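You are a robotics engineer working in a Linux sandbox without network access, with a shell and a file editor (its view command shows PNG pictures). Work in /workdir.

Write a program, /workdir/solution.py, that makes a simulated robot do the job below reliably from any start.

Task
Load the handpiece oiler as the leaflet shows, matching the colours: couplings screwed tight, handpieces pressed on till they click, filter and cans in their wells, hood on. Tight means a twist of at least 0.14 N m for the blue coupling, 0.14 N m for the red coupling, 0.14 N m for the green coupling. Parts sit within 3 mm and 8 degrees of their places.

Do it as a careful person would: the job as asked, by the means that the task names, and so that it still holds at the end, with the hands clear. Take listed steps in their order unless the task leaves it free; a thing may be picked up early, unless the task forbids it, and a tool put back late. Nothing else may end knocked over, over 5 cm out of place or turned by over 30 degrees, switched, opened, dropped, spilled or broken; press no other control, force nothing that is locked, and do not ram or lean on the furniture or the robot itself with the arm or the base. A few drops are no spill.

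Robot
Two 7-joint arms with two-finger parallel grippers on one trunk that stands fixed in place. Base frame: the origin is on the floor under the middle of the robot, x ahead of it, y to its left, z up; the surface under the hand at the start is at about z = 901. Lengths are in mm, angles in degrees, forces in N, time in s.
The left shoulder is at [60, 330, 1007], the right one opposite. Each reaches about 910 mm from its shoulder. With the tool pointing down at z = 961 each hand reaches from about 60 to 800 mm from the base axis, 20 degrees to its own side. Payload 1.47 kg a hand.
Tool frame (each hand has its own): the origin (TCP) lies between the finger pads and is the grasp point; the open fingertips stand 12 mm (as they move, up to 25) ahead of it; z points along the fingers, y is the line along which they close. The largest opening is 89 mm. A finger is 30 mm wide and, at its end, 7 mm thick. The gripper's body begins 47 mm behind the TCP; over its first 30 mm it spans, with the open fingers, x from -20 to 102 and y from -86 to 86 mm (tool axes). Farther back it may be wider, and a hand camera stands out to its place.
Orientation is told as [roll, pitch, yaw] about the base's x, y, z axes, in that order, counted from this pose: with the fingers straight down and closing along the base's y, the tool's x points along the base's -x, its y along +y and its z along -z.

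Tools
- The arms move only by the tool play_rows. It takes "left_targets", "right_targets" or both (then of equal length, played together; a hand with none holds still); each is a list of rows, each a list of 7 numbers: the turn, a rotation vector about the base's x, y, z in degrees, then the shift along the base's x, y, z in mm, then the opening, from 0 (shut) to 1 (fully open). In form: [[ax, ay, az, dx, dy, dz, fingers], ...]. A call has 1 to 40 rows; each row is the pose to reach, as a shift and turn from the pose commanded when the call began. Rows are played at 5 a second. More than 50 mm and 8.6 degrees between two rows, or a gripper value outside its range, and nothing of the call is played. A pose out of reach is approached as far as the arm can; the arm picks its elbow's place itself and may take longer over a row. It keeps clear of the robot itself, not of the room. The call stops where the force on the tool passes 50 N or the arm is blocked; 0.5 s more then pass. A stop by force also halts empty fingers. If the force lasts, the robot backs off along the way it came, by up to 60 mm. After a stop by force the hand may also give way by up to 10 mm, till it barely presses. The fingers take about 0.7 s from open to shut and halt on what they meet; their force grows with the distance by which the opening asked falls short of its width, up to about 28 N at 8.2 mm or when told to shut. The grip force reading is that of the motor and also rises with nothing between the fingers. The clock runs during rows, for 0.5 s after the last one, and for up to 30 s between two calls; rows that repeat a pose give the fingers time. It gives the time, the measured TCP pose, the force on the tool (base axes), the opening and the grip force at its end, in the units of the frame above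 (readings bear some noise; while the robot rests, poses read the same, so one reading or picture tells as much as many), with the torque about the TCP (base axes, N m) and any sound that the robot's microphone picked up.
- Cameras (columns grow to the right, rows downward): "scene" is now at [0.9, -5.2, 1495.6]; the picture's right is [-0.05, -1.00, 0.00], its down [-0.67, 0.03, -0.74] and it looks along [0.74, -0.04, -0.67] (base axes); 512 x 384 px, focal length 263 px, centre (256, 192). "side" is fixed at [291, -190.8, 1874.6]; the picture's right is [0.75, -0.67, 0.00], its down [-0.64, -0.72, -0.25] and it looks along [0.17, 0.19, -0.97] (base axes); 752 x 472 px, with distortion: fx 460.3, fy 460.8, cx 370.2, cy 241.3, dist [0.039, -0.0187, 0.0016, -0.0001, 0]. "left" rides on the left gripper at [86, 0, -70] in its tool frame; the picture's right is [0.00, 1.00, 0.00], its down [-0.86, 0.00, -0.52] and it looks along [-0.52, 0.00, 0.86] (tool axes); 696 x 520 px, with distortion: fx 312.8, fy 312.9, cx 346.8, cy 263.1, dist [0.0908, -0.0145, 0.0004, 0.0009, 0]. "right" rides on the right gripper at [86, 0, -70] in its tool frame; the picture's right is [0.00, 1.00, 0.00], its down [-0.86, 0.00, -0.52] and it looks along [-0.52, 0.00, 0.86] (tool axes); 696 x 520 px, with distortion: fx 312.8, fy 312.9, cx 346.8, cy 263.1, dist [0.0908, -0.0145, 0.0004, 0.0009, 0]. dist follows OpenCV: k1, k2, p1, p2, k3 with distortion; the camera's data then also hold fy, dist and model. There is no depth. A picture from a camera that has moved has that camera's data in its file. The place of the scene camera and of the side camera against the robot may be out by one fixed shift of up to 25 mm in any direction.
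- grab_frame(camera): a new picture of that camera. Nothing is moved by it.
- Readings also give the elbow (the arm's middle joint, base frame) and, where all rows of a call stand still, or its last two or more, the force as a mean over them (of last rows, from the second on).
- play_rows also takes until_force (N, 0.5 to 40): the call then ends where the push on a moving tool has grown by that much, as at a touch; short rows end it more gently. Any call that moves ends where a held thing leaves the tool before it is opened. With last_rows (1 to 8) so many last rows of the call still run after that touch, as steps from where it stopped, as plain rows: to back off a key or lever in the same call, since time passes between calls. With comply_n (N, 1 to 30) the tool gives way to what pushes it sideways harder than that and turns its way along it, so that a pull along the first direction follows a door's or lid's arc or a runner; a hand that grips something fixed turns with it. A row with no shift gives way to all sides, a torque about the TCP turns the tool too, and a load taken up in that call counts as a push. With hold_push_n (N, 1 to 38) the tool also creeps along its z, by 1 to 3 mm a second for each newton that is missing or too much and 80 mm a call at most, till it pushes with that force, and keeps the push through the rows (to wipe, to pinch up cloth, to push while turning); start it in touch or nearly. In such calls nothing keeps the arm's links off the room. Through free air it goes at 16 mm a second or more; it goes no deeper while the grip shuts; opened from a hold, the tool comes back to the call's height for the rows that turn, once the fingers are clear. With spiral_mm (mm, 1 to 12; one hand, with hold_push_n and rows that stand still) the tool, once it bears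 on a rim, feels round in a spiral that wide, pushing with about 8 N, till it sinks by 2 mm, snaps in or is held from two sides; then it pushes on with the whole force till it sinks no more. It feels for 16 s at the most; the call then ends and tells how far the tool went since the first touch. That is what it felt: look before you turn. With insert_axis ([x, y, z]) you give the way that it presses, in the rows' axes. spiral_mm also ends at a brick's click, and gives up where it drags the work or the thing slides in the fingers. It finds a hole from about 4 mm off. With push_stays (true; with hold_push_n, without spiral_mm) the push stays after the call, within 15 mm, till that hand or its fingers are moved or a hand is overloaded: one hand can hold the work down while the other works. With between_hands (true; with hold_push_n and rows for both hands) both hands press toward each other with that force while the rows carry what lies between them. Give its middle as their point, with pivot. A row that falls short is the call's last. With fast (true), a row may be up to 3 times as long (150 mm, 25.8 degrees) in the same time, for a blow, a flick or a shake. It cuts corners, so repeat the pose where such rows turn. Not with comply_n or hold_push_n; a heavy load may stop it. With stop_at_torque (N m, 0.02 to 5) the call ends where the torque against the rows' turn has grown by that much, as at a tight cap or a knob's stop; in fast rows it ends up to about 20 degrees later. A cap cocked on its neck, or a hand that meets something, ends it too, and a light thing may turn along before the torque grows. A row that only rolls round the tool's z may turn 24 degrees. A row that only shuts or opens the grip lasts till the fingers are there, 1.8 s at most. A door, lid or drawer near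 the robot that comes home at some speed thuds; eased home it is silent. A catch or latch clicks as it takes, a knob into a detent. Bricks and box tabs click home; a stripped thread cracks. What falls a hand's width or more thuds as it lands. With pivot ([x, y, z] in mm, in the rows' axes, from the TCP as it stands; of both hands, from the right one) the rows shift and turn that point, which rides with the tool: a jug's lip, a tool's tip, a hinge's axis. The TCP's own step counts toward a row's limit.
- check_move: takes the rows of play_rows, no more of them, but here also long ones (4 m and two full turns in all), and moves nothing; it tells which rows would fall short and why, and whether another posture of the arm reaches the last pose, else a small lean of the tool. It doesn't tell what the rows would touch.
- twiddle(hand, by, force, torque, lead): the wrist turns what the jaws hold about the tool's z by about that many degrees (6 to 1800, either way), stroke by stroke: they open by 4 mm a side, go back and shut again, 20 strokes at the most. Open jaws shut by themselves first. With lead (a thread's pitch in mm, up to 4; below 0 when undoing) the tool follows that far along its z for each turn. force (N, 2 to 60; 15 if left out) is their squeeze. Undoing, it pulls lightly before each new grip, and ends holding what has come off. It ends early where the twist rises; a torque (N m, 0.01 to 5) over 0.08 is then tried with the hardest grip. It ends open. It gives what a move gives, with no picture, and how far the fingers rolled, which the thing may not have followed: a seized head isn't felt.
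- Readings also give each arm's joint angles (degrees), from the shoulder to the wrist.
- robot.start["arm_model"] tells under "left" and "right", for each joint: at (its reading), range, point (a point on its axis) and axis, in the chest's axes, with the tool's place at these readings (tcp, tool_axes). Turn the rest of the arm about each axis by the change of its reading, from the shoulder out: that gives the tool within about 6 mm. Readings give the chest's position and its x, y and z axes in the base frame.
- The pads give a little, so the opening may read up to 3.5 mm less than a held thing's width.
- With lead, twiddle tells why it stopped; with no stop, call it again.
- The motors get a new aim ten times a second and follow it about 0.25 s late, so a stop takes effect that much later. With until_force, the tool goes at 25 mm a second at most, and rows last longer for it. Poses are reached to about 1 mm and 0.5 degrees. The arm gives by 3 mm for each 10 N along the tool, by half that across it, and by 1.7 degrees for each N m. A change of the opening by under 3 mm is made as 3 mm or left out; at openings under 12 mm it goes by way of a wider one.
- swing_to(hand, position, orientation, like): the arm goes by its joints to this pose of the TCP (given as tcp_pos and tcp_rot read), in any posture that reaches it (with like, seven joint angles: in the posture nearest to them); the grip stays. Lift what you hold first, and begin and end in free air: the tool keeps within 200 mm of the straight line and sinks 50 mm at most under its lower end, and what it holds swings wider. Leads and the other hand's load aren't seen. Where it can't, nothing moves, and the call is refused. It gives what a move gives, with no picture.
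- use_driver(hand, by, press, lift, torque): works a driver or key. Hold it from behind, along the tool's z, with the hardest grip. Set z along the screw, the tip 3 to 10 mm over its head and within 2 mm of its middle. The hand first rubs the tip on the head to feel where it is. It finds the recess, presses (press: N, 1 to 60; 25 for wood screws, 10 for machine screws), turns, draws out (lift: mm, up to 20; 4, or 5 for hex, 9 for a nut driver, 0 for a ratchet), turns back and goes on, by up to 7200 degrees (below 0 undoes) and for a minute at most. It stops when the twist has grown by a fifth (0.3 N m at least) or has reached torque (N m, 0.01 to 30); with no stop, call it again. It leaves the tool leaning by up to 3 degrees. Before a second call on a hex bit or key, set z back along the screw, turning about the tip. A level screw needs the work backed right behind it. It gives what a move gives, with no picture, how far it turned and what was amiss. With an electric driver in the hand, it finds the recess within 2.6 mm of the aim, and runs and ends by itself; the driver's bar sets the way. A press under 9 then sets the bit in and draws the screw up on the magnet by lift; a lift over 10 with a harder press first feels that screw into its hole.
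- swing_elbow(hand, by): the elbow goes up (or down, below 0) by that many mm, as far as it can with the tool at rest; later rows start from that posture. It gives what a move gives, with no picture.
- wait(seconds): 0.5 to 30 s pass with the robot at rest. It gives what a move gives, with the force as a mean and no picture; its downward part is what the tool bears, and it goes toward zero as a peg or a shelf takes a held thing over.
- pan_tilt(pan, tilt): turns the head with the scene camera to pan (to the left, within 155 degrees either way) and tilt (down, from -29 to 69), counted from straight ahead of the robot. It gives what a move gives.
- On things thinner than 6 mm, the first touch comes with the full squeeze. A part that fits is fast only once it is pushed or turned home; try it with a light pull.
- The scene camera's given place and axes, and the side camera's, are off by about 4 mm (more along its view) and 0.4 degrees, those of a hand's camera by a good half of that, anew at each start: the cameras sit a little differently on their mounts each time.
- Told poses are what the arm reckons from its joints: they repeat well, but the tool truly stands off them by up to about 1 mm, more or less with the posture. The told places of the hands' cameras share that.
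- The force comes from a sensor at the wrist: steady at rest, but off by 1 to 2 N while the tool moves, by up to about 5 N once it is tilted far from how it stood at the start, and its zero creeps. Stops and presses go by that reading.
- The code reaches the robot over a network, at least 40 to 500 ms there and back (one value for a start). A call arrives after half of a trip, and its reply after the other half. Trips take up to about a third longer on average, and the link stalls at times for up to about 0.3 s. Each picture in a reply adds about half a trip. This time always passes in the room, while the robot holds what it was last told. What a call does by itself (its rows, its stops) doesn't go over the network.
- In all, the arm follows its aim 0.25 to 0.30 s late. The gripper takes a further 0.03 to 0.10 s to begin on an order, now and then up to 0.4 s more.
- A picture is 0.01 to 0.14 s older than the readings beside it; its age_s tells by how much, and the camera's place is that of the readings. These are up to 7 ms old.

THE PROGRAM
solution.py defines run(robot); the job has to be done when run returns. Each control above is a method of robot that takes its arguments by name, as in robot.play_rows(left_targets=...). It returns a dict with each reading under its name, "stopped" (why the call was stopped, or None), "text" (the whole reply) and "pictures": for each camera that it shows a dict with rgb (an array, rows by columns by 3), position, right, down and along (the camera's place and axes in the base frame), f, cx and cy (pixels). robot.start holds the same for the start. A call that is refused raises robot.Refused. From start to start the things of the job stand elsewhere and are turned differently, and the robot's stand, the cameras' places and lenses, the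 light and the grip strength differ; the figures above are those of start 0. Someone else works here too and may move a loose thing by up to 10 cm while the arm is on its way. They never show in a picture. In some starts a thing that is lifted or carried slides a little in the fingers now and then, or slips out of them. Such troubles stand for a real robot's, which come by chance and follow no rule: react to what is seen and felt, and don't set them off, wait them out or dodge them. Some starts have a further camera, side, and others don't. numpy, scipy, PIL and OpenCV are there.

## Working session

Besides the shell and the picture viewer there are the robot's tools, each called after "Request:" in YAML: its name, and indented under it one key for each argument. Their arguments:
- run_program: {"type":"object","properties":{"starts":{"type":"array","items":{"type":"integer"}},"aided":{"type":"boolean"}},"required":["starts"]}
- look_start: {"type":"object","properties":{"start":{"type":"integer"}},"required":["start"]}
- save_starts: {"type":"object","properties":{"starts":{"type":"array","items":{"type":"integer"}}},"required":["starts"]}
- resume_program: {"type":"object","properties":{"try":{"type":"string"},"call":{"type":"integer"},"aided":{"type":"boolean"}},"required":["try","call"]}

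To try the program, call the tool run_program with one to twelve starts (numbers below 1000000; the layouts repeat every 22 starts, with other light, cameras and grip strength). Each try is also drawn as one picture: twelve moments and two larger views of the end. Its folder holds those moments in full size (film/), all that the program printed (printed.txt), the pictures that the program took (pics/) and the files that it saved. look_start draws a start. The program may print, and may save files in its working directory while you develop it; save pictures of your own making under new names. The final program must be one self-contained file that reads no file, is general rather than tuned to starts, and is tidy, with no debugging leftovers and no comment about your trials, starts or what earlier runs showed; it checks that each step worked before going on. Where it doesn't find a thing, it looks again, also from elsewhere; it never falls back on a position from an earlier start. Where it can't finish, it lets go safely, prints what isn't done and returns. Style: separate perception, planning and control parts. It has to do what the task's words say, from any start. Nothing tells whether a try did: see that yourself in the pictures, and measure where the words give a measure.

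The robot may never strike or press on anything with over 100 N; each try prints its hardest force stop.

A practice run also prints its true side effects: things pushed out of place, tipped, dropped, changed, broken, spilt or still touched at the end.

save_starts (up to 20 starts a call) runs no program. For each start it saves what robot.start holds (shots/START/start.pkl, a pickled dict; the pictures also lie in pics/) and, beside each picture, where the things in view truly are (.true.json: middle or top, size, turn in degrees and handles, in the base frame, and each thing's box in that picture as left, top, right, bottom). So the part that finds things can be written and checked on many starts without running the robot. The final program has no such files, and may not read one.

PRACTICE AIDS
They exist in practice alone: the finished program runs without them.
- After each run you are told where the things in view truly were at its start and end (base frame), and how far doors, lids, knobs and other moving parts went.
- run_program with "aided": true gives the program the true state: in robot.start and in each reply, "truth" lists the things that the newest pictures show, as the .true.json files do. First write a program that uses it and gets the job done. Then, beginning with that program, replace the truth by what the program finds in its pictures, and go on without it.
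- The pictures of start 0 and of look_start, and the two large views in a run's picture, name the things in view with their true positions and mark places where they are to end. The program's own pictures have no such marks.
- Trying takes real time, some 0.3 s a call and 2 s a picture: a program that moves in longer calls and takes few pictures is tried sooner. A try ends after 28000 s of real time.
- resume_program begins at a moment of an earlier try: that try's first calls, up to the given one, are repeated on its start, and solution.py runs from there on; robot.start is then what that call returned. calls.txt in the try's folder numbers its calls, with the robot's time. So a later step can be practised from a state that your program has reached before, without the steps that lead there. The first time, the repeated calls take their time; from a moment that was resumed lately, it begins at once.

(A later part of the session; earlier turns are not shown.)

```bash
cd /workdir && cat src/f_room.py src/p_kin.py
```

```text
def seen_values(view, image, points):
    """A picture's values at points of the room; NaN where it doesn't show them."""
    pixels = view.project(points)
    return np.where(sample(view.open, pixels) > 0.99, sample(image, pixels), np.nan)


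def middle_of(values):
    """Along the first axis: the median of the values that are not NaN, or 0."""
    return np.ma.filled(np.ma.median(np.ma.masked_invalid(values), 0), 0.0)


def find_board(views, oiler):
    """The blue-grey board under the oiler, from where its tint ends on each side."""
    reds = [np.log(view.rgb[..., 0] + 5) - 0.9 * np.log(view.grey + 5) for view in views]

    def edge(outward, nearest, farthest, half_length):
        reach = np.arange(nearest, farthest, 0.5)
        grid = reach[:, None] * outward + np.linspace(-1, 1, 80)[:, None, None] * half_length * np.cross(UP, outward)
        rises = []
        for view, red in zip(views, reds):
            from_outside = oiler.local(view.camera.p) @ outward > reach
            points = oiler.at(grid - np.outer(from_outside, BOARD_THICKNESS * UP))
            rises.append(ndimage.gaussian_filter1d(seen_values(view, red, points), 2, order=1))
        return reach[middle_of(np.vstack(rises)).argmax()] + 1.5

    low = (-edge(-X, 105, 160, 220), -edge(-Y, 250, 330, 100), -BOARD_THICKNESS)
    high = (edge(X, 105, 140, 220), edge(Y, 250, 330, 100), 0)
    return Thing("board", [Box("clear", low, high)], oiler, margin=0)


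def find_surroundings(views, board):
    """Rough hulls of what stands round the board: the printed leaflet behind it and the heaps of teal cloth."""
    top = board.solids[0]
    x, y = np.mgrid[-400:300:6, -700:700:6]
    grid = np.dstack([x, y, np.full(x.shape, top.low[2])])

    def on_table(image_of):
        return middle_of([seen_values(view, image_of(view), board.pose.at(grid)) for view in views])

    def print_lines(view):
        return cv2.dilate(cv2.morphologyEx(np.log(view.grey + 5), cv2.MORPH_BLACKHAT, np.ones((5, 5))), np.ones((11, 11)))

    def patches(mask, least):
        labels, count = ndimage.label(ndimage.binary_opening(ndimage.binary_closing(mask, iterations=2), iterations=2))
        return [cells for cells in (grid[labels == k + 1] for k in range(count)) if len(cells) >= least]

    things = []
    for cells in patches((on_table(lambda view: view.share("cloth")) > 0.5) & (top.distance(grid) > 8), 300):
        low, high = cells.min(0), cells.max(0)
        inset = np.minimum(45, (high - low) / 3)
        hulls = [Box("clear", low, high + 45 * UP), Box("clear", low + inset, high - inset + 120 * UP)]
        things.append(Thing("cloth", hulls, board.pose, margin=-5))
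    for cells in patches((on_table(print_lines) > 0.09) & (x > top.high[0] + 12) & (np.abs(y) < top.high[1] + 20), 100):
        cells = cells[cells[:, 0] < np.percentile(cells[:, 0], 2) + 50]
        ys = np.unique(cells[:, 1])
        slope, front, _, _ = theilslopes([cells[cells[:, 1] == y, 0].min() for y in ys], ys)
        foot = Pose([front - 8, 0, top.low[2]], turn(-azimuth([1, slope]) * UP) @ turn(LEAFLET_LEAN * Y))
        things.append(Thing("leaflet", [Box("clear", (0, ys[0] - 4, 0), (250, ys[-1] + 4, 295))], board.pose @ foot))
    return things


class Room:
    """What is known of the workplace."""

    def __init__(self, views, oiler_pose, scale):
        self.scale = scale
        self.oiler = Thing("oiler", [s.scaled(scale) for s in OILER_MARKS + OILER_BODY], oiler_pose, margin=0)
        self.board = find_board(views, oiler_pose)
        self.table = Thing("table", [Box("clear", (150, -2000, -500), (2000, 2000, 0))],
                           Pose((oiler_pose.p[2] - BOARD_THICKNESS) * UP), margin=0)
        self.fixed = [self.table, self.board, self.oiler] + find_surroundings(views, self.board)
        self.parts = make_parts(scale)

    def things(self, *without):
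        return [t for t in self.fixed + self.parts if t.pose is not None and t not in without]

    def seat_of(self, part):
        return self.oiler.pose @ part.seat

    def at_seat(self, part):
        """Whether the part stands in or on what guides it to its seat."""
        if part.pose is None:
            return False
        off = part.pose.p - self.seat_of(part).p
        return norm(level(off)) < 3 and -3 < off[2] < part.rest + 3 and angle_between(part.pose.z, UP) < 8

    def may_rest_at(self, points):
        inside = [t.distance(points) < -8 for t in self.fixed if t.name in ("oiler", "leaflet")]
        return ~np.any(inside, 0) & (points[:, 0] > 120) & (np.linalg.norm(points[:, :2], axis=1) < 1100)

    def find(self, part, views, extra=()):
        """Looks for a resting part in these views; gives its pose, or None if it doesn't surely show."""
        sights = sights_of(views, self.things(part) + list(extra), part.colour)
        floor = self.table.pose.p[2]
        for levels in ([floor + 4], [floor + 25, floor + 48, floor + 68]):
            pose, sureness = find_part(sights, part, levels, self.may_rest_at)
            if sureness > SURE:
                return self._settled(sights, part, pose)
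        return None

    def _settled(self, sights, part, pose):
        """Sets a fitted pose flat on the table or the board, if it nearly is so."""
        flat = min((UP, -UP, unit(level(pose.z))), key=lambda axis: angle_between(axis, pose.z))
        if angle_between(flat, pose.z) < 7:
            pose = pose.turned(turn_of(turn_onto(pose.z, flat)), pose.at(part.key.middle))
        drop = min((lowest_point(part, pose) - t.pose.p[2] for t in (self.table, self.board)), key=abs)
        if abs(drop) < 2.5:
            pose = refine_part(sights, part, pose.shifted(-drop * UP), (4, 3), settled=True)[0]
        return pose


SURE = 0.38


# ======================================================================================
# Planning
# ======================================================================================

class Arm:
    """Kinematics of one arm, from the model that the robot tells."""

    REACH_WEIGHT = 250.0

    def __init__(self, model, chest):
        self.zero = np.array(model["at"], float)
        self.low, self.high = np.array(model["range"], float).T
        self.points = chest.at(model["point"])
        self.axes = unit(np.array(model["axis"], float) @ chest.R.T)
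        x, _, z = np.array(model["tool_axes"], float) @ chest.R.T
        self.tool = Pose(chest.at(model["tcp"]), axes_along(z, x))
        self.shoulder = self.points[0]
        self.skew = np.array([np.cross(np.eye(3), a) for a in self.axes])
        self.skew2 = self.skew @ self.skew

    def forward(self, q):
        """For postures (n, 7): the joints' points and axes, and the tool's place and axes."""
        angles = np.radians(np.atleast_2d(q) - self.zero)
        n = len(angles)
        turns = (np.eye(3) + np.sin(angles)[..., None, None] * self.skew
                 + (1 - np.cos(angles))[..., None, None] * self.skew2)
        R, t = np.tile(np.eye(3), (n, 1, 1)), np.zeros((n, 3))
        points, axes = np.empty((n, 7, 3)), np.empty((n, 7, 3))
        for i in range(7):
            points[:, i] = R @ self.points[i] + t
            axes[:, i] = R @ self.axes[i]
            R = R @ turns[:, i]
            t = points[:, i] - R @ self.points[i]
        return points, axes, R @ self.tool.p + t, R @ self.tool.R

    def pose(self, q):
        _, _, p, R = self.forward(q)
        return Pose(p[0], R[0])

    def _linearised(self, q, goal_p, goal_R):
        points, axes, p, R = self.forward(q)
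        J = np.concatenate([np.cross(axes, p[:, None] - points) / self.REACH_WEIGHT, axes], 2).transpose(0, 2, 1)
        twist = Rotation.from_matrix(goal_R @ R.transpose(0, 2, 1)).as_rotvec()
        return J, np.concatenate([(goal_p - p) / self.REACH_WEIGHT, twist], 1)

    def _stepped(self, q, goal_p, goal_R, steps, free=(1,) * 7):
        q = np.array(q, float)
        for _ in range(steps):
            J, error = self._linearised(q, goal_p, goal_R)
            J = J * free
            error *= np.minimum(1, 0.45 / np.maximum(np.linalg.norm(error, axis=1, keepdims=True), 1e-9))
            gram = J @ J.transpose(0, 2, 1) + (1e-3 + 0.1 * (error ** 2).sum(1))[:, None, None] * np.eye(6)
            q += np.degrees((J.transpose(0, 2, 1) @ np.linalg.solve(gram, error[..., None]))[..., 0])
        return q

    def track(self, q, goal_p, goal_R, steps=6):
        """Postures that reach the goals with the least joint travel from q, and how easy each is.

        The ease is below 0 where a goal is missed, and grows with the distance from limits and singular postures.
        """
        q = self._stepped(q, goal_p, goal_R, steps)
        return q, self.ease(q, goal_p, goal_R)

    def ease(self, q, goal_p, goal_R):
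        J, error = self._linearised(q, goal_p, goal_R)
        agility = np.sqrt(np.maximum(np.linalg.eigvalsh(J @ J.transpose(0, 2, 1))[:, 0], 0))
        room = np.minimum(q - self.low, self.high - q).min(1)
        ease = np.minimum((agility - 0.09) / 0.15, (room - 6) / 25)
        return np.where(np.linalg.norm(error, axis=1) < 0.006, np.minimum(ease, 1), -1.0)

    def solve(self, goal_p, goal_R):
        """Elbow-up postures for the goals, and their ease."""
        goal_p, goal_R = np.atleast_2d(goal_p), np.reshape(goal_R, (-1, 3, 3))
        q, ease = self._solved(goal_p, goal_R, [0, 10, 0, 90, 0, 80, 0])
        awkward = np.flatnonzero(((ease < 0.4) | (np.abs(q[:, 4]) > 90)) & (goal_R[:, 2, 2] > -0.75))
        if len(awkward):
            other, other_ease = self._solved(goal_p[awkward], goal_R[awkward], [0, 10, 0, 125, 0, -35, 0])
            better = (other_ease >= np.minimum(ease[awkward], 0.4)) & (np.abs(other[:, 4]) < 100)
            q[awkward[better]], ease[awkward[better]] = other[better], other_ease[better]
        return q, ease

    def _solved(self, goal_p, goal_R, seed):
        wrist = goal_p - 247 * goal_R[:, :, 2] - self.shoulder
        q = np.tile(np.array(seed, float), (len(goal_p), 1))
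        q[:, 0] = np.sign(self.axes[0, 2]) * np.degrees(np.arctan2(wrist[:, 1], wrist[:, 0]))
        _, axes, _, R = self.forward(q)
        rest = Rotation.from_matrix(goal_R @ R.transpose(0, 2, 1)).as_quat()
        q[:, 6] = wrap(np.degrees(2 * np.arctan2((rest[:, :3] * axes[:, 6]).sum(1), rest[:, 3])))
        q = self._stepped(q, goal_p, goal_R, 12, free=(1, 1, 0, 1, 1, 1, 1))
        q[:, 6] = wrap(q[:, 6])
        return self.track(q, goal_p, goal_R, 3)

    def spine(self, q):
        """Points along the middle of the arm, from the shoulder to the wrist."""
        points, axes, _, _ = self.forward(q)
        shoulder, upper, elbow, wrist = (points[:, i] for i in (1, 2, 3, 5))
        bend = wrist + axes[:, 4] * ((elbow - wrist) * axes[:, 4]).sum(1, keepdims=True)
        return np.stack([shoulder, upper, elbow, bend, wrist], 1)

    def balls(self, q):
        """Middles of balls of ARM_RADIUS that together enclose the arm."""
        shoulder, upper, elbow, bend, wrist = self.spine(q).transpose(1, 0, 2)
        return np.concatenate([np.linspace(shoulder, upper, 4, axis=1)[:, 1:], elbow[:, None],
                               np.linspace(bend, wrist, 8, axis=1)], 1)
```

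```bash
cd /workdir && cat src/q_plan.py
```

```text
ARM_RADIUS = 70.0
ROOMY = 8.0


@lru_cache(maxsize=64)
def hand_clouds(gap):
    """The hand as clouds of points, each with the distance that it has to keep from things."""
    fingers = finger_boxes(gap)
    return ([(box.skin(7), 1.2) for box in fingers[:2]] + [(box.skin(11), 1.5) for box in fingers[2:]]
            + [(solid.skin(16), 4.0) for solid in PALM])


def part_clouds(part, in_tool):
    return [(in_tool.at(solid.skin()), 1.0) for solid in part.solids]


def slack(clouds, places, axes, things, most):
    """For many poses: by how much the clouds clear the things, up to most. Below 0 they are too near."""
    least = np.broadcast_to(most, len(places)).astype(float)
    for points, margin in clouds:
        middle = points.mean(0)
        radius = np.linalg.norm(points - middle, axis=1).max()
        live = np.flatnonzero(least > -ROOMY)
        middles = places[live] + axes[live] @ middle
        for thing in things if len(live) else ():
            local = thing.pose.local(middles)
            hub, extent = local.mean(0), norm(np.ptp(local, axis=0))
            keep = margin + thing.margin
            for solid in thing.solids:
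                if solid.distance(hub) - extent - radius - keep > least.max():
                    continue
                near = live[solid.distance(local) - radius - keep < least[live]]
                if len(near):
                    cloud = thing.pose.local(places[near, None] + points @ axes[near].transpose(0, 2, 1))
                    least[near] = np.minimum(least[near], solid.distance(cloud).min(1) - keep)
    return np.maximum(least, -ROOMY)


def arm_slack(arm, q, things):
    balls = arm.balls(q)
    return np.min([t.distance(balls).min(1) - t.margin for t in things], 0) - ARM_RADIUS


def arm_as_thing(arm, q, tool, gap):
    """An arm with its hand, as something for the other arm and its camera to get round."""
    joints = tool.local(arm.spine(q)[0])
    links = [rod("white", a - 45 * unit(b - a), b + 45 * unit(b - a), 58) for a, b in zip(joints, joints[1:])]
    return Thing("arm", finger_boxes(gap) + PALM + links, tool, margin=25)


class Grips:
    """The ways to hold a part: tool poses in its frame, for each style of grip at each spin about its axis."""

    def __init__(self, part):
        tip = fingertip(part.width)
        radius = part.width / 2
        flat_sided = part.kind not in ("coupling", "handpiece", "filter", "can")
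        depths = (14.6, 18, 22) if flat_sided else sorted({radius - 9.5, radius - 6, radius - 2, max(radius - 2, 14.6)})
        shank = np.outer(np.arange(*part.shank, 0.5), UP)
        enough = min(20, 0.7 * np.ptp(part.shank))
        tools, quality, back = [], [], []
        for lean, height, depth in itertools.product(range(-90, 91, 10), part.finger_heights, depths):
            R = tool_down(0, lean)
            side = 1 if lean >= 0 else -1
            corners = np.array([[-PAD_HALF_WIDTH, 0, tip], [PAD_HALF_WIDTH, 0, tip]]) @ R.T
            tool = Pose([side * (depth - (side * corners[:, 0]).max()), 0, height - corners[:, 2].min()], R)
            x, _, z = tool.local(shank).T
            held = 0.5 * np.sum((np.abs(x) < PAD_HALF_WIDTH - 2) & (z < tip - 1.5) & (z > tip - PAD_LENGTH + 2))
            in_palm = slack(hand_clouds(part.width)[8:], tool.p[None], R[None], [Thing("", part.solids, Pose(), 0)], 1)
            if held >= 0.45 * enough and in_palm[0] > 0 and (lean or depth >= 13):
                tools.append(tool)
                quality.append(min(held / enough, 1) + 0.3 * min(depth / 12, 1))
                back.append(max(55, part.height - height + 20))
        spins = [Pose(R=turn(a * UP)) for a in range(0, 360, 180 if flat_sided else 15)]
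        self.shape = (len(tools), len(spins))
        self.places, self.axes = stacked([spin @ tool for tool in tools for spin in spins])
        self.quality = np.array(quality)
        self.back = np.repeat(back, len(spins))


def by_its_ends(part):
    """A lying part taken as an upright block, whose two ends the fingers are to hold."""
    radius = part.width / 2
    pose = Pose(part.pose.at(part.height / 2 * UP), axes_along(UP, np.cross(part.pose.z, UP)))
    pose.p[2] = lowest_point(part, part.pose)
    block = Box(part.colour, (-radius, -part.height / 2, 0), (radius, part.height / 2, 2 * radius))
    return Part(part.name, [block], pose, kind=f"lying {part.kind}", width=part.height, shank=(radius - 4, radius + 4),
                finger_heights=(2.2, 6))


@dataclass
class Hold:
    """Where a hand works on a part: its pose there, drawn back from it, and with the part lifted."""
    side: str
    pose: Pose
    back: Pose
    back_joints: np.ndarray
    lifted: Pose
    lifted_joints: np.ndarray
    width: float
    opening: float


class Holds:
    """Many tool poses, each rated for each arm by the room round it and the ease of reaching it."""

    def __init__(self, arms, places, axes, back, lift, gaps, things, usable=True):
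        self.places, self.axes, self.lift, self.gaps = places, axes, lift * UP, gaps
        self.back = np.reshape(back, (-1, 1)) * unit(UP - axes[:, :, 2])
        self.room = np.where(usable, ROOMY, -ROOMY)
        for gap, shift in ([(max(gaps), share * self.back) for share in (0, 0.3, 0.6, 1)]
                           + [(min(gaps), share * self.lift) for share in (0, 0.5, 1)]):
            self.room = slack(hand_clouds(gap), places + shift, axes, things, self.room)
            self.room[self.room < 0] = -ROOMY
        self.merit, self.joints = {}, {}
        for side, arm in arms.items():
            self.merit[side] = np.full(len(places), -np.inf)
            self.joints[side] = np.zeros((2, len(places), 7))
            free = np.flatnonzero(self.room >= 0)
            if len(free):
                self._reach(side, arm, free, things)

    def _reach(self, side, arm, free, things):
        q, ease = arm.solve(self.places[free], self.axes[free])
        for k, shift in enumerate((self.back, self.lift)):
            self.joints[side][k, free], there = arm.track(q, (self.places + shift)[free], self.axes[free])
            ease = np.minimum(ease, there)
        lean = np.degrees(np.arccos(np.clip(-self.axes[free, 2, 2], -1, 1)))
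        stretch = np.linalg.norm(self.places[free] - arm.shoulder, axis=1)
        merit = (0.4 * self.room[free] / ROOMY + 1.5 * np.minimum(ease, 0.4) - lean / 150 - stretch / 1500
                 - np.abs(q[:, 6]) / 2000 - np.abs(self.axes[free, 2, 1]))
        self.merit[side][free] = np.where((ease >= 0) & (arm_slack(arm, q, things) >= 0), merit, -np.inf)

    def hold(self, side, index):
        pose = Pose(self.places[index], self.axes[index])
        back_joints, lifted_joints = self.joints[side][:, index]
        return Hold(side, pose, pose.shifted(self.back[index]), back_joints, pose.shifted(self.lift), lifted_joints,
                    min(self.gaps), max(self.gaps))

    def best(self):
        side = max(self.merit, key=lambda s: self.merit[s].max())
        index = self.merit[side].argmax()
        return self.hold(side, index) if np.isfinite(self.merit[side][index]) else None


@dataclass
class Move:
    """One hand takes a part and sets it down elsewhere."""
    part: Part
    take: Hold
    leave: Hold
    merit: float
    to_seat: bool = False


class Planner:
    """Chooses grips, places to change a grip, viewpoints and routes."""

    def __init__(self, room, arms):
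        self.room, self.arms = room, arms
        self.grips = {}

    def next_move(self, part):
        """The move that takes a part to its seat, or else a step nearer to that; None if there is none."""
        cloth = [t for t in self.room.fixed if t.name == "cloth"]
        move = self._advance(part, 16, []) or self._advance(part, 8, []) or self._advance(part, 10, cloth)
        if move:
            return move
        near = self.loose_near(part.centre, part)
        for blocking in [[other] for other in near[:3]] + [near[:2], near]:
            if blocking and self._advance(part, 8, cloth + blocking):
                return self.move_away(blocking, part.centre)
        return None

    def _advance(self, part, spare, ignored):
        things = self.room.things(part, *ignored)
        takes = self._holds(part, part.pose, spare, things)
        if takes.best():
            seat = self._holds(part, self.room.seat_of(part).shifted(part.rest * UP), spare, things)
            move = self._pair(part, takes, seat)
            if move:
                return replace(move, to_seat=True)
            move = self._regrip(part, takes, seat, spare, things)
            if move:
                return move
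        return self._lay_anew(part, takes, spare, things) if abs(part.pose.z[2]) < 0.8 else None

    def loose_near(self, point, but):
        """The loose parts round a point, the nearest first."""
        loose = [p for p in self.room.parts if p is not but and p.pose is not None and not self.room.at_seat(p)]
        return sorted((p for p in loose if p.distance(point) < 170), key=lambda p: p.distance(point))

    def move_away(self, parts, point):
        """A move that takes one of these parts away from a point."""
        for part in parts:
            things = self.room.things(part)
            takes = self._holds(part, part.pose, 10, things)
            for spot in self._free_spots(part, point)[:6] if takes.best() else ():
                move = self._pair(part, takes, self._holds(part, self._resting(part, spot, part.pose.R), 10, things))
                if move:
                    return move
        return None

    def _holds(self, part, pose, spare, things):
        if part.kind not in self.grips:
            self.grips[part.kind] = Grips(part)
        grips = self.grips[part.kind]
        axes = pose.R @ grips.axes
        usable = (np.abs(axes[:, 2, 1]) < 0.55) & (axes[:, 2, 2] < -0.15)
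        return Holds(self.arms, pose.at(grips.places), axes, grips.back, self.lift(part, pose),
                     (part.width, part.width + spare), things, usable)

    def lift(self, part, pose):
        """How far a part has to go straight up to be free."""
        over_handpieces = part.kind == "hood" and self.room.oiler.distance(pose.p) < 25
        return part.solids[1].high[2] + 5 if over_handpieces else 45.0

    def _pair(self, part, takes, leaves):
        """The best grip that works at both ends; a round part may be spun in between."""
        grips = self.grips[part.kind]
        spins = grips.shape[1]
        same = np.where(np.eye(spins), 0, 0 if part.kind in ("coupling", "filter", "can", "hood") else -np.inf)
        moves = []
        for side in self.arms:
            a, b = (holds.merit[side].reshape(grips.shape) for holds in (takes, leaves))
            merit = grips.quality[:, None, None] + a[:, :, None] + b[:, None] + same
            style, i, j = np.unravel_index(merit.argmax(), merit.shape)
            if np.isfinite(merit.max()):
                moves.append(Move(part, takes.hold(side, style * spins + i), leaves.hold(side, style * spins + j),
                                  merit.max()))
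        return max(moves, key=lambda move: move.merit, default=None)

    def _free_spots(self, part, shun=None):
        """Bare places on the table in front of the robot, the roomiest and most central first."""
        spots = np.array([[x, y, self.room.table.pose.p[2]] for x in (310, 350, 390, 430) for y in range(-300, 301, 60)])
        free = np.min([t.distance(spots + 5 * UP) + 50 * (t is self.room.board)
                       for t in self.room.things(part, self.room.table)], 0)
        if shun is not None:
            free = np.minimum(free, np.linalg.norm(spots - shun, axis=1) - 90)
        order = np.argsort(0.15 * np.linalg.norm(spots[:, :2] - [400, 0], axis=1) - np.minimum(free, 120))
        return spots[order][free[order] > (130 if part.kind == "hood" else 85)]

    @staticmethod
    def _resting(part, spot, R):
        pose = Pose(spot - level(R[:, 2]) * part.height / 2, R)
        return pose.shifted((spot[2] - lowest_point(part, pose)) * UP)

    def _regrip(self, part, takes, seat, spare, things):
        """A move that stands the part on a free spot from where it can go to its seat."""
        options = []
        for spot in self._free_spots(part)[:10]:
            for yaw in (0, 60, -60) if part.kind in ("handpiece", "hood") else (0,):
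                there = self._holds(part, Pose(spot, turn(yaw * UP)), spare, things)
                first, second = self._pair(part, takes, there), self._pair(part, there, seat)
                if first and second:
                    options.append((first.merit + second.merit, first))
            if len(options) >= 3:
                break
        return max(options, key=lambda option: option[0])[1] if options else None

    def _lay_anew(self, part, takes, spare, things):
        """A move that lays a lying part on a free spot with its top toward a shoulder, as is best for standing it up."""
        seat = self.room.seat_of(part).p
        shoulders = sorted((arm.shoulder for arm in self.arms.values()), key=lambda shoulder: norm(shoulder - seat))
        ways = [(part, takes, turn_onto(part.pose.z, unit(level(part.pose.z))) @ part.pose.R)]
        if part.height + spare < WIDEST_GAP:
            block = by_its_ends(part)
            ways.append((block, self._holds(block, block.pose, spare, things), block.pose.R))
        ways = [way for way in ways if way[1].best()]
        for shoulder, spot in itertools.product(shoulders, self._free_spots(part)[:6]):
            spin = turn((azimuth(shoulder - spot) - azimuth(part.pose.z)) * UP)
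            moves = [self._pair(held, holds, self._holds(held, self._resting(held, spot, spin @ R), spare, things))
                     for held, holds, R in ways]
            if any(moves):
                return replace(max(filter(None, moves), key=lambda move: move.merit), part=part)
        return None

    def put_aside(self, side, part, tool):
        """A hold for setting a held part down on a free spot, standing or lying as is nearer to how it is held."""
        flat = min((UP, unit(level(part.pose.z))), key=lambda axis: angle_between(axis, part.pose.z))
        R = turn_onto(part.pose.z, flat) @ part.pose.R
        tools = [self._resting(part, spot, turn(yaw * UP) @ R) @ part.pose.inv() @ tool
                 for spot in self._free_spots(part)[:8] for yaw in range(0, 360, 30)]
        return Holds({side: self.arms[side]}, *stacked(tools), part.height, 45, (part.width, part.width + 16),
                     self.room.things(part)).best() if tools else None

    def screwing_hold(self, coupling):
        """A hold straight over a coupling on its stud, and the longest stroke that the wrist has room for."""
        sides = np.arange(0, 360, 15)
        point = self.room.seat_of(coupling).p + (6 + fingertip(coupling.width)) * UP
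        holds = Holds(self.arms, *stacked([Pose(point, tool_down(a)) for a in sides]), 45, 0,
                      (coupling.width, coupling.width + 14), self.room.things(coupling))
        merits = dict(holds.merit)
        for stroke in (120, 60, 30):
            swept = range(-stroke // 30, stroke // 15 + 1)
            for side, merit in merits.items():
                wrist_free = np.abs(holds.joints[side][0, :, 6] - stroke / 4) < 165 - 0.75 * stroke
                holds.merit[side] = np.where(wrist_free, np.mean([np.roll(merit, -k) for k in swept], 0), -np.inf)
            if holds.best():
                return holds.best(), stroke
        return None, 0

    def pressing_hold(self, handpiece):
        """A hold with the shut fingertips on the crown of a handpiece that sits on its coupling."""
        crown = handpiece.pose.at(self.room.scale * CROWN)
        tools = [Pose(crown - fingertip(0) * R[:, 2], R)
                 for R in (tool_down(a, lean) for a in range(0, 360, 15) for lean in (0, 4, 8, 12, 16, 20))]
        return Holds(self.arms, *stacked(tools), 25, 0, (0,), self.room.things(handpiece)).best()


def viewpoint(arm, joints, mount, target, distances, slopes, earlier, things):
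    """A tool pose and posture from which the hand's camera sees a point freely, and from another side than before."""
    backs, tools = [], []
    for side, slope, roll, distance in itertools.product(range(0, 360, 15), slopes, range(0, 360, 90), distances):
        backs.append(turn(slope * heading(side + 90)) @ UP)
        axes = axes_along(-backs[-1], heading(side + 90)) @ turn(roll * UP) @ turn(-12 * X)
        tools.append(Pose(target + distance * backs[-1], axes) @ mount.inv())
    backs, (places, axes) = np.array(backs), stacked(tools)
    lines = target + backs[:, None] * np.arange(25, min(distances), 10)[:, None]
    in_sight = np.min([t.distance(lines).min(1) for t in things if t.name not in ("table", "board")], 0)
    room = slack(hand_clouds(WIDEST_GAP), places, axes, things, np.where(in_sight > -3, 30, -ROOMY))
    free = np.flatnonzero(room > 15)
    if not len(free):
        return None
    q, ease = arm.solve(places[free], axes[free])
    apart = [min((angle_between(backs[i], eye - target) for eye in earlier), default=0) for i in free]
    merit = (np.minimum(in_sight[free], 18) / 12 + np.minimum(apart, 65) / 40 + np.minimum(ease, 0.3) + room[free] / 100
             - np.abs(q - joints).max(1) / 400 - np.linalg.norm(places[free] - target, axis=1) / 300)
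    merit[(ease < 0.05) | (arm_slack(arm, q, things) < 10)] = -np.inf
    best = merit.argmax()
    return (tools[free[best]], q[best]) if np.isfinite(merit[best]) else None


def route(arm, start, goal, clouds, things, keep_up=None):
    """Postures to swing through from start to goal, as clear of things as can be; None if there is no way.

    keep_up is a direction in the tool frame that has to stay near the vertical.
    """
    def costs(nodes, pairs):
        legs = [np.linspace(nodes[i], nodes[j], int(np.abs(nodes[i] - nodes[j]) @ [10, 10, 6, 8, 4, 4, 2] / 25) + 3)
                for i, j in pairs]
        q = np.vstack(legs)
        _, _, places, axes = arm.forward(q)
        room = np.minimum(slack(clouds, places, axes, things, 35), arm_slack(arm, q, things) + 15)
        tipped = np.zeros(len(q)) if keep_up is None else np.degrees(np.arccos(np.clip((axes @ keep_up)[:, 2], -1, 1)))
        for leg in np.split(np.arange(len(q)), np.cumsum([len(leg) for leg in legs])[:-1]):
            ends = leg[[0, -1]]
            stray = np.linalg.norm(places[leg] - np.linspace(*places[ends], len(leg)), axis=1).max()
            fine = (room[leg].min() >= min(8, room[ends].min() - 0.5) and (room[leg] < 0).sum() < 4 and stray < 170
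                    and places[leg, 2].min() > places[ends, 2].min() - 40 and tipped[leg].max() < tipped[ends].max() + 12)
            yield 12 + len(leg) + (((35 - room[leg]) / 7) ** 2).sum() if fine else np.inf

    def stopovers():
        for q in (start, goal):
            pose = arm.pose(q)
            inward = unit(level(arm.shoulder - pose.p))
            places = np.array([pose.p + rise * UP + pull * inward
                               for rise, pull in ((60, 0), (130, 0), (60, 70), (130, 100), (210, 0), (210, 140))])
            postures, ease = arm.track(np.tile(q, (6, 1)), places, np.tile(pose.R, (6, 1, 1)), steps=10)
            roomy = slack(clouds, places, np.tile(pose.R, (6, 1, 1)), things, 35) > 10
            yield from postures[(ease > 0) & roomy]

    if next(costs([start, goal], [(0, 1)])) < 90:
        return [goal]
    nodes = [start, goal, *stopovers()]
    pairs = list(itertools.combinations(range(len(nodes)), 2))
    graph = np.full((len(nodes), len(nodes)), np.inf)
    graph[tuple(np.transpose(pairs))] = list(costs(nodes, pairs))
    onward = dijkstra(graph, directed=False, indices=1, return_predecessors=True)[1]
    way = [0]
    while way[-1] not in (1, -9999):
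        way.append(onward[way[-1]])
    return [nodes[k] for k in way[1:]] if way[-1] == 1 else None
```

```bash
cd /workdir && cat dev/base1.py dev/data.py dev/t_plan.py dev/mont.py dev/truth.py; tail -120 solution.py
```

```text
import pickle
_p=print
def print(*a):
    with open('log.txt','a') as f: _p(*a,file=f)
np.set_printoptions(precision=1,suppress=True,linewidth=170)
CAM=np.array([86.,0,-70]); ALONG=np.array([-0.518,0,0.8554])
class B:
    def __init__(s,robot):
        s.r=robot; s.last=d=robot.start; s.open={'left':1,'right':1}
        chest=Pose(d['chest position'],np.array(d['chest axes']).T)
        s.arm={h:Arm(d['arm_model'][h],chest) for h in('left','right')}
        s.T={}; s.log=[]; s.upd(d)
    def upd(s,r):
        for t in r.get('truth') or []:
            if 'size' in t: s.T[t['name']]=t
    def pose(s,h): return Pose(s.last[h+'_tcp_pos'],tool_axes(s.last[h+'_tcp_rot']))
    def say(s,h,what):
        l=s.last; print('%.1f'%l['time'],h[0],what,'at',l[h+'_tcp_pos'],l[h+'_tcp_rot'],'F',l[h+'_force'],l[h+'_wrist_torque'],'gap',l[h+'_finger_gap'],l[h+'_gripper_force'],l['stopped'] or '',{k:v for k,v in l.items() if not k.startswith(('left','right','chest','head','time','text','stopped','truth','pictures'))} or '')
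    def move(s,h,P,step=40,ang=8,o=None,hold=0,**k):
        C=s.pose(h)
        if o is not None: s.open[h]=o
        d=P.p-C.p; rv=turn_of(P.R@C.R.T)
        n=max(1,int(np.ceil(max(norm(d)/step,norm(rv)/ang))))
        rows=[list(rv*i/n)+list(d*i/n)+[s.open[h]] for i in range(1,n+1)]
        return s.rows(h,rows+[rows[-1]]*hold,**k)
    def rows(s,h,rows,**k):
        s.last=s.r.play_rows(**{h+'_targets':[[float(v) for v in r] for r in rows]},**k); s.say(h,'rows'); return s.last
    def swing(s,h,P):
        q,e=s.arm[h].solve(P.p,P.R)
        if e[0]<0: print('no ik',h,P.p); return False
        try: s.last=s.r.swing_to(hand=h,position=P.p.tolist(),orientation=tool_angles(P.R).tolist(),like=q[0].tolist())
        except s.r.Refused as x: print('refused',x); return False
        C=s.pose(h)
        print('%.1f'%s.last['time'],h,'swing err',C.p-P.p,'%.2f'%C.angle_to(P),np.array(s.last[h+'_joint angles'])-q[0],s.last['stopped'] or '')
        return True
    def grab(s,h,tag=''):
        r=s.r.grab_frame(camera=h); s.upd(r)
        s.log.append(dict(tag=tag,cam=h,truth=dict(s.T),last={k:v for k,v in s.last.items() if k not in('pictures','text','truth')}))
        pickle.dump(s.log,open('log.pkl','wb'))
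        return r
    def look(s,target,dist,az,lean,tag,hands=('left','right'),minz=0):
        R=tool_down(az,lean)
        while True:
            P=Pose(np.array(target)-R@ALONG*dist-R@CAM,R)
            if P.p[2]>=minz: break
            dist+=5
        h=max(hands,key=lambda h:s.arm[h].solve(P.p,P.R)[1][0]-norm(P.p-s.arm[h].shoulder)/1000)
        if s.swing(h,P): s.grab(h,tag)
        return h
def park(sg): return Pose([300,sg*520,1200],tool_down(sg*35,10))
class C(B):
    def view(s,h,tag=''):
        v=View(s.grab(h,tag)['pictures'][h])
        if h in s.mount: v.ride_on(v.told@s.told[h].inv(),s.mount[h],s.last[h+'_finger_gap'])
        return v
    def setup(s):
        st=s.r.start; s.mount={}; s.V=[]
        s.told={h:s.pose(h).inv()@View(st['pictures'][h]).told for h in s.arm}
        for h,sg in(('left',1),('right',-1)): s.swing(h,park(sg))
        for h,sg in(('left',1),('right',-1)):
            V=[]
            for x,y,l in((400,330,45),(400,70,45),(540,70,35),(540,330,35)):
                s.swing(h,Pose([x,sg*y,1170],tool_down(0,l))); V.append(s.view(h,'survey'))
            s.swing(h,park(sg)); s.mount[h]=find_mount(V)[0]
            for v in V: v.ride_on(v.told@s.told[h].inv(),s.mount[h],88.8)
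            s.V+=V
        s.O,s.sc=find_oiler(s.V,901); print('oiler',s.O.p,azimuth(s.O.x),s.sc)
        s.oiler=Thing('oiler','oiler',[x.scaled(s.sc) for x in OILER_MARKS+OILER_BODY],s.O); known=[s.oiler]
        s.P={p.name:p for p in make_parts(s.sc)}
        for part in sorted(s.P.values(),key=lambda p:['can','hood','coupling','handpiece','filter'].index(p.kind)):
            part.pose,m=find_part(s.V,part,known,[s.O.p[2]-4],lambda p:s.O.local(p)[:,0]<230); known.append(part); print(part.name,part.pose.p,m)
    def exact(s,h,P,**k):
        s.move(h,P,**k)
        for i in range(3):
            C=s.pose(h); print('   err',np.round((C.p-P.p)*100),'%.2f'%C.angle_to(P))
            if norm(C.p-P.p)<.25 and C.angle_to(P)<.15: break
            s.move(h,P)
    def grip(s,h,gap,n=2):
        s.open[h]=gap/88.8; return s.rows(h,[[0]*6+[s.open[h]]]*n)
    def refit(s,h,part):
        v=s.view(h,part.name); others=[s.oiler]+[p for p in s.P.values() if p is not part]
        part.pose,f=refine_part([(w,w.past(others,part.colour)) for w in [v]+s.V[4:]],part,part.pose); print('refit',part.pose.p,f)
import pickle,glob,json,cv2,numpy as np,os
RUNS=sorted(glob.glob('/workdir/runs/00[56]_start*'),key=lambda s:int(s.split('start')[1]))
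def load(run):
    if not str(run).startswith('/'): run=[r for r in RUNS if r.endswith(f'start{run}')][0]
    log=pickle.load(open(run+'/log.pkl','rb'))
    fs=[f for f in sorted(glob.glob(run+'/pics/*.png')) if not os.path.basename(f).startswith('000')]
    fs=fs[-len(log):]
    for e,f in zip(log,fs):
        p=json.load(open(f[:-4]+'.json')); p['rgb']=cv2.imread(f)[:,:,::-1].copy(); e['pic']=p; e['file']=f
    return log
def calibrated(s,lib):
    L=load(s); st=pickle.load(open(f"/workdir/shots/{s}/start.pkl",'rb'))
    for e in L: e['view']=lib.View(e['pic'])
    for h in('left','right'):
        told=lib.Pose(st[h+'_tcp_pos'],lib.tool_axes(st[h+'_tcp_rot'])).inv()@lib.View(st['pictures'][h]).told
        m,err=lib.find_mount([e['view'] for e in L if e['cam']==h and e['tag']=='survey'])
        for e in L:
            if e['cam']==h:
                e['tool']=e['view'].told@told.inv(); e['view'].camera=e['tool']@m; e['mount']=(m,err)
                if hasattr(e['view'],'ride_on'): e['view'].ride_on(e['tool'],m,88.8)
    return L
STARTS=[int(r.split('start')[1]) for r in RUNS]
import sys,time; sys.path[:0]=['dev','tmp']
from data import *
import lib
from lib import *
np.set_printoptions(precision=0,suppress=True,linewidth=170)
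def lean(h): return '%s%d/%d'%(h.side[0],angle_between(h.pose.z,-UP),azimuth(h.pose.x))+(str(h.lifted_joints) if h.pose.z[2]>-.6 and len(sys.argv)==2 else '')
for s in [int(a) for a in sys.argv[1:]] or STARTS:
    L=calibrated(s,lib); T=L[-1]['truth']; t0=time.time(); d=pickle.load(open(f"shots/{s}/start.pkl",'rb'))
    chest=Pose(d['chest position'],np.array(d['chest axes']).T); arms={h:Arm(d['arm_model'][h],chest) for h in('left','right')}
    V=[e['view'] for e in L if e['tag']=='survey']
    room=Room(V,*find_oiler(V,901))
    for part in room.parts:
        t=T[part.name.replace(' handpiece','-ringed handpiece')]
        if t['tilt']<3:
            R=turn(UP*(t['yaw']+90)); part.pose=Pose(np.r_[t['centre'][:2],min((room.table.pose.p[2]+k for k in (0,7.7,11.7)),key=lambda z:abs(z-t['foot_top_z'][0]))]-R[:,0]*3.5*(part.kind=='handpiece'),R)
    for part in room.parts:
        if part.pose is None: part.pose=room.find(part,V)
    t1=time.time(); P=Planner(room,arms); out=[]
    for part in room.parts:
        o=part.name[:1]+part.kind[:2]+':'
        p0=part.pose and (room.oiler.pose.local(part.centre),round(azimuth(part.pose.z)))
        for k in range(5):
            if part.pose is None: o+='UNSEEN'; break
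            m=P.next_move(part)
            if not m: o+='FAIL'; break
            m.part.pose=m.leave.pose@m.take.pose.inv()@m.part.pose
            it=m.leave.pose.inv()@m.part.pose
            r=route(arms[m.take.side],m.take.lifted_joints,m.leave.lifted_joints,hand_clouds(part.width)+part_clouds(m.part,it),room.things(m.part),it.z if part.kind=='hood' else None)
            o+='%s[%s>%s %.1f r%s]'%(m.part.name if m.part is not part else '',lean(m.take),lean(m.leave)[1:],m.merit,len(r) if r else 'NONE')
            if not r:
                a=arms[m.take.side]; q=np.linspace(m.take.lifted_joints,m.leave.lifted_joints,12); _,_,p,R=a.forward(q); print(q[[0,-1]],p[:,2],slack(hand_clouds(part.width)+part_clouds(m.part,it),p,R,room.things(m.part),35),arm_slack(a,q,room.things(m.part)))
            if m.to_seat: break
        part.pose=room.seat_of(part)
        if part.kind=='coupling': h,st=P.screwing_hold(part); o+=' s'+(lean(h)+'*%d'%st if h else 'NONE')
        if part.kind=='handpiece': h=P.pressing_hold(part); o+=' p'+(lean(h) if h else 'NONE')
        if o.count('[')!=1 or 'NONE' in o or 'FAIL' in o: out.append(o+str(p0))
    print(s,room.oiler.pose.p,'%.0f %.0f'%(t1-t0,time.time()-t1),*out,flush=True)
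import cv2,sys,numpy as np,glob,os
# mont.py dir cols scale [flip] ids...
d=sys.argv[1]; cols=int(sys.argv[2]); sc=float(sys.argv[3]); ids=sys.argv[4:]
flip=False;crop=None
if ids and ids[0]=='flip': flip=True; ids=ids[1:]
if ids and ids[0].startswith('crop='): crop=[int(v) for v in ids[0][5:].split(',')]; ids=ids[1:]
d=glob.glob(f'/workdir/runs/{d}*')[0]
fs=[]
for i in ids or ['']: fs+=sorted(glob.glob(f'{d}/pics/{i}*.png'))
ims=[]
for f in fs:
    im=cv2.imread(f)
    c=np.zeros((520,696,3),np.uint8); im=im[:520,:696]; c[:im.shape[0],:im.shape[1]]=im
    if flip: c=c[::-1,::-1].copy()
    if crop: c=c[crop[1]:crop[3],crop[0]:crop[2]]
    c=cv2.resize(c,None,fx=sc,fy=sc,interpolation=cv2.INTER_CUBIC if sc>1 else cv2.INTER_AREA)
    cv2.putText(c,os.path.basename(f)[:-4],(5,16),0,0.5,(0,0,255),1); ims.append(c)
while len(ims)%cols: ims.append(np.zeros_like(ims[0]))
cv2.imwrite('/workdir/tmp/m.png',np.vstack([np.hstack(ims[i:i+cols]) for i in range(0,len(ims),cols)]))
import json,glob,pickle,sys
import numpy as np
def truth(s):
    T={}
    for f in glob.glob(f'/workdir/shots/{s}/pics/*.true.json'):
        for t in json.load(open(f))['things']:
            if t['name'] not in T or 'size' in t: T[t['name']]=t
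    return T
if __name__=='__main__':
  for s in [2,4]+list(range(9,24))+[44]:
    T=truth(s); d=pickle.load(open(f'/workdir/shots/{s}/start.pkl','rb'))
    o=T.get('handpiece oiler')
    if o is None:
        h=T['red-ringed handpiece'];a=np.radians(h['yaw']+90);R=np.array([[np.cos(a),np.sin(a)],[-np.sin(a),np.cos(a)]])
        o={'centre':list(np.round(np.array(h['centre'][:2])-R.T@[36,-206]).tolist()),'size':0,'yaw':h['yaw'],'foot_top_z':[h['foot_top_z'][0]-4]}
    print('==',s,len(d['pictures']),[int(v) for v in d['left_tcp_pos']],[int(v) for v in d['right_tcp_pos']],'oiler',o['centre'],o['size'],o['yaw'],T.get('splash hood',{}).get('size'))
    a=np.radians(o['yaw']+90);R=np.array([[np.cos(a),np.sin(a)],[-np.sin(a),np.cos(a)]])
    out=[]
    for n in sorted(T):
        t=T[n]
        if n.startswith('handp') or 'ringed' in n: continue
        if 'size' not in t: continue
        r=R@(np.array(t['centre'][:2])-o['centre'][:2])
        out.append(f"{n[:3]}({r[0]:.0f},{r[1]:.0f},{t['foot_top_z'][0]-o['foot_top_z'][0]:.0f} y{(t['yaw']-o['yaw']+180)%360-180:.0f} t{t['tilt']})")
    print('  ',' '.join(out))
        q = np.tile([0.0, 10.0, 0.0, 80.0, 0.0, 90.0, 0.0], (len(goal_p), 1))
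        q[:, 0] = np.sign(self.axes[0, 2]) * np.degrees(np.arctan2(wrist[:, 1], wrist[:, 0]))
        _, axes, _, R = self.forward(q)
        rest = Rotation.from_matrix(goal_R @ R.transpose(0, 2, 1)).as_quat()
        q[:, 6] = wrap(np.degrees(2 * np.arctan2((rest[:, :3] * axes[:, 6]).sum(1), rest[:, 3])))
        q, _ = self.track(q, goal_p, goal_R, steps=16, elbow_up=0.5)
        q[:, 6] = wrap(q[:, 6])
        return q, self.ease(q, goal_p, goal_R)


import pickle
_p=print
def print(*a):
    with open('log.txt','a') as f: _p(*a,file=f)
np.set_printoptions(precision=1,suppress=True,linewidth=170)
CAM=np.array([86.,0,-70]); ALONG=np.array([-0.518,0,0.8554])
class B:
    def __init__(s,robot):
        s.r=robot; s.last=d=robot.start; s.open={'left':1,'right':1}
        chest=Pose(d['chest position'],np.array(d['chest axes']).T)
        s.arm={h:Arm(d['arm_model'][h],chest) for h in('left','right')}
        s.T={}; s.log=[]; s.upd(d)
    def upd(s,r):
        for t in r.get('truth') or []:
            if 'size' in t: s.T[t['name']]=t
    def pose(s,h): return Pose(s.last[h+'_tcp_pos'],tool_axes(s.last[h+'_tcp_rot']))
    def say(s,h,what):
        l=s.last; print('%.1f'%l['time'],h[0],what,'at',l[h+'_tcp_pos'],l[h+'_tcp_rot'],'F',l[h+'_force'],l[h+'_wrist_torque'],'gap',l[h+'_finger_gap'],l[h+'_gripper_force'],l['stopped'] or '',{k:v for k,v in l.items() if not k.startswith(('left','right','chest','head','time','text','stopped','truth','pictures'))} or '')
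    def move(s,h,P,step=40,ang=8,o=None,hold=0,**k):
        C=s.pose(h)
        if o is not None: s.open[h]=o
        d=P.p-C.p; rv=turn_of(P.R@C.R.T)
        n=max(1,int(np.ceil(max(norm(d)/step,norm(rv)/ang))))
        rows=[list(rv*i/n)+list(d*i/n)+[s.open[h]] for i in range(1,n+1)]
        return s.rows(h,rows+[rows[-1]]*hold,**k)
    def rows(s,h,rows,**k):
        s.last=s.r.play_rows(**{h+'_targets':[[float(v) for v in r] for r in rows]},**k); s.say(h,'rows'); return s.last
    def swing(s,h,P):
        q,e=s.arm[h].solve(P.p,P.R)
        if e[0]<0: print('no ik',h,P.p); return False
        try: s.last=s.r.swing_to(hand=h,position=P.p.tolist(),orientation=tool_angles(P.R).tolist(),like=q[0].tolist())
        except s.r.Refused as x: print('refused',x); return False
        C=s.pose(h)
        print('%.1f'%s.last['time'],h,'swing err',C.p-P.p,'%.2f'%C.angle_to(P),np.array(s.last[h+'_joint angles'])-q[0],s.last['stopped'] or '')
        return True
    def grab(s,h,tag=''):
        r=s.r.grab_frame(camera=h); s.upd(r)
        s.log.append(dict(tag=tag,cam=h,truth=dict(s.T),last={k:v for k,v in s.last.items() if k not in('pictures','text','truth')}))
        pickle.dump(s.log,open('log.pkl','wb'))
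        return r
    def look(s,target,dist,az,lean,tag,hands=('left','right'),minz=0):
        R=tool_down(az,lean)
        while True:
            P=Pose(np.array(target)-R@ALONG*dist-R@CAM,R)
            if P.p[2]>=minz: break
            dist+=5
        h=max(hands,key=lambda h:s.arm[h].solve(P.p,P.R)[1][0]-norm(P.p-s.arm[h].shoulder)/1000)
        if s.swing(h,P): s.grab(h,tag)
        return h
def park(sg): return Pose([300,sg*520,1200],tool_down(sg*35,10))
class C(B):
    def view(s,h,tag=''):
        v=View(s.grab(h,tag)['pictures'][h])
        if h in s.mount: v.ride_on(v.told@s.told[h].inv(),s.mount[h],s.last[h+'_finger_gap'])
        return v
    def setup(s):
        st=s.r.start; s.mount={}; s.V=[]
        s.told={h:s.pose(h).inv()@View(st['pictures'][h]).told for h in s.arm}
        for h,sg in(('left',1),('right',-1)): s.swing(h,park(sg))
        for h,sg in(('left',1),('right',-1)):
            V=[]
            for x,y,l in((400,330,45),(400,70,45),(540,70,35),(540,330,35)):
                s.swing(h,Pose([x,sg*y,1170],tool_down(0,l))); V.append(s.view(h,'survey'))
            s.swing(h,park(sg)); s.mount[h]=find_mount(V)[0]
            for v in V: v.ride_on(v.told@s.told[h].inv(),s.mount[h],88.8)
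            s.V+=V
        s.O,s.sc=find_oiler(s.V,901); print('oiler',s.O.p,azimuth(s.O.x),s.sc)
        s.oiler=Thing('oiler','oiler',[x.scaled(s.sc) for x in OILER_MARKS+OILER_BODY],s.O); known=[s.oiler]
        s.P={p.name:p for p in make_parts(s.sc)}
        for part in sorted(s.P.values(),key=lambda p:['can','hood','coupling','handpiece','filter'].index(p.kind)):
            part.pose,m=find_part(s.V,part,known,[s.O.p[2]-4],lambda p:s.O.local(p)[:,0]<230); known.append(part); print(part.name,part.pose.p,m)
    def exact(s,h,P,**k):
        s.move(h,P,**k)
        for i in range(3):
            C=s.pose(h); print('   err',np.round((C.p-P.p)*100),'%.2f'%C.angle_to(P))
            if norm(C.p-P.p)<.25 and C.angle_to(P)<.15: break
            s.move(h,P)
    def grip(s,h,gap,n=2):
        s.open[h]=gap/88.8; return s.rows(h,[[0]*6+[s.open[h]]]*n)
    def refit(s,h,part):
        v=s.view(h,part.name); others=[s.oiler]+[p for p in s.P.values() if p is not part]
        part.pose,f=refine_part([(w,w.past(others,part.colour)) for w in [v]+s.V[4:]],part,part.pose); print('refit',part.pose.p,f)
def run(robot):
    b=C(robot); b.mount={}
    b.grip('right',88.8); b.move('right',b.pose('right').shifted([-60,0,60])); b.last=robot.wait(seconds=.5)
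    st=dict(b.last); st['pictures']={h:robot.grab_frame(camera=h)['pictures'][h] for h in b.arm}
    class R:
        start=st
        def __getattr__(s,k): return getattr(robot,k)
    b.r=R(); b.setup(); O,sc=b.O,b.sc
    pickle.dump(dict(O=(O.p,O.R),sc=sc,m={h:(b.mount[h].p,b.mount[h].R,b.told[h].p,b.told[h].R) for h in b.arm}),open('cal.pkl','wb'))
    S=(O@b.P['red-ringed handpiece'].seat).p; a=azimuth(O.x)
    b.swing('left',Pose([500,150,1200],tool_down(-90,40)))
    b.look(S+UP*50,170,a-90,85,'hp',['left'],1060)
    b.swing('left',Pose([500,150,1200],tool_down(-90,40))); b.swing('left',park(1))
    h='right'
    b.swing(h,Pose([450,-150,1150],tool_down(0,0)))
    for az,d in((-90,75),(180-40,95)):
        P=Pose(S+heading(a+az)*d+UP*85,tool_down(a+az,-35))
        if b.swing(h,P.shifted(UP*80)):
            b.move(h,P); b.view(h,'hp'); b.move(h,P.shifted(UP*80))
    P=Pose(S+O.x*4+UP*(96*sc+25+25),tool_down(a,0)); b.swing(h,P); b.grip(h,0); b.view(h,'top')
    b.move(h,P.shifted(-30*UP),step=2,until_force=3); print('top over seat',b.pose(h).p-S-UP*fingertip(0))
    for f in(14,22,26,30,34,38):
        b.rows(h,[[0]*7]*10,hold_push_n=f)
        if b.last.get('heard'): break
    b.view(h,'top')
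    b.move(h,P.shifted([-50,0,60])); b.grip(h,30)
    for by in(30,100,150):
        b.last=robot.twiddle(hand=h,by=by); b.say(h,'tw')
```

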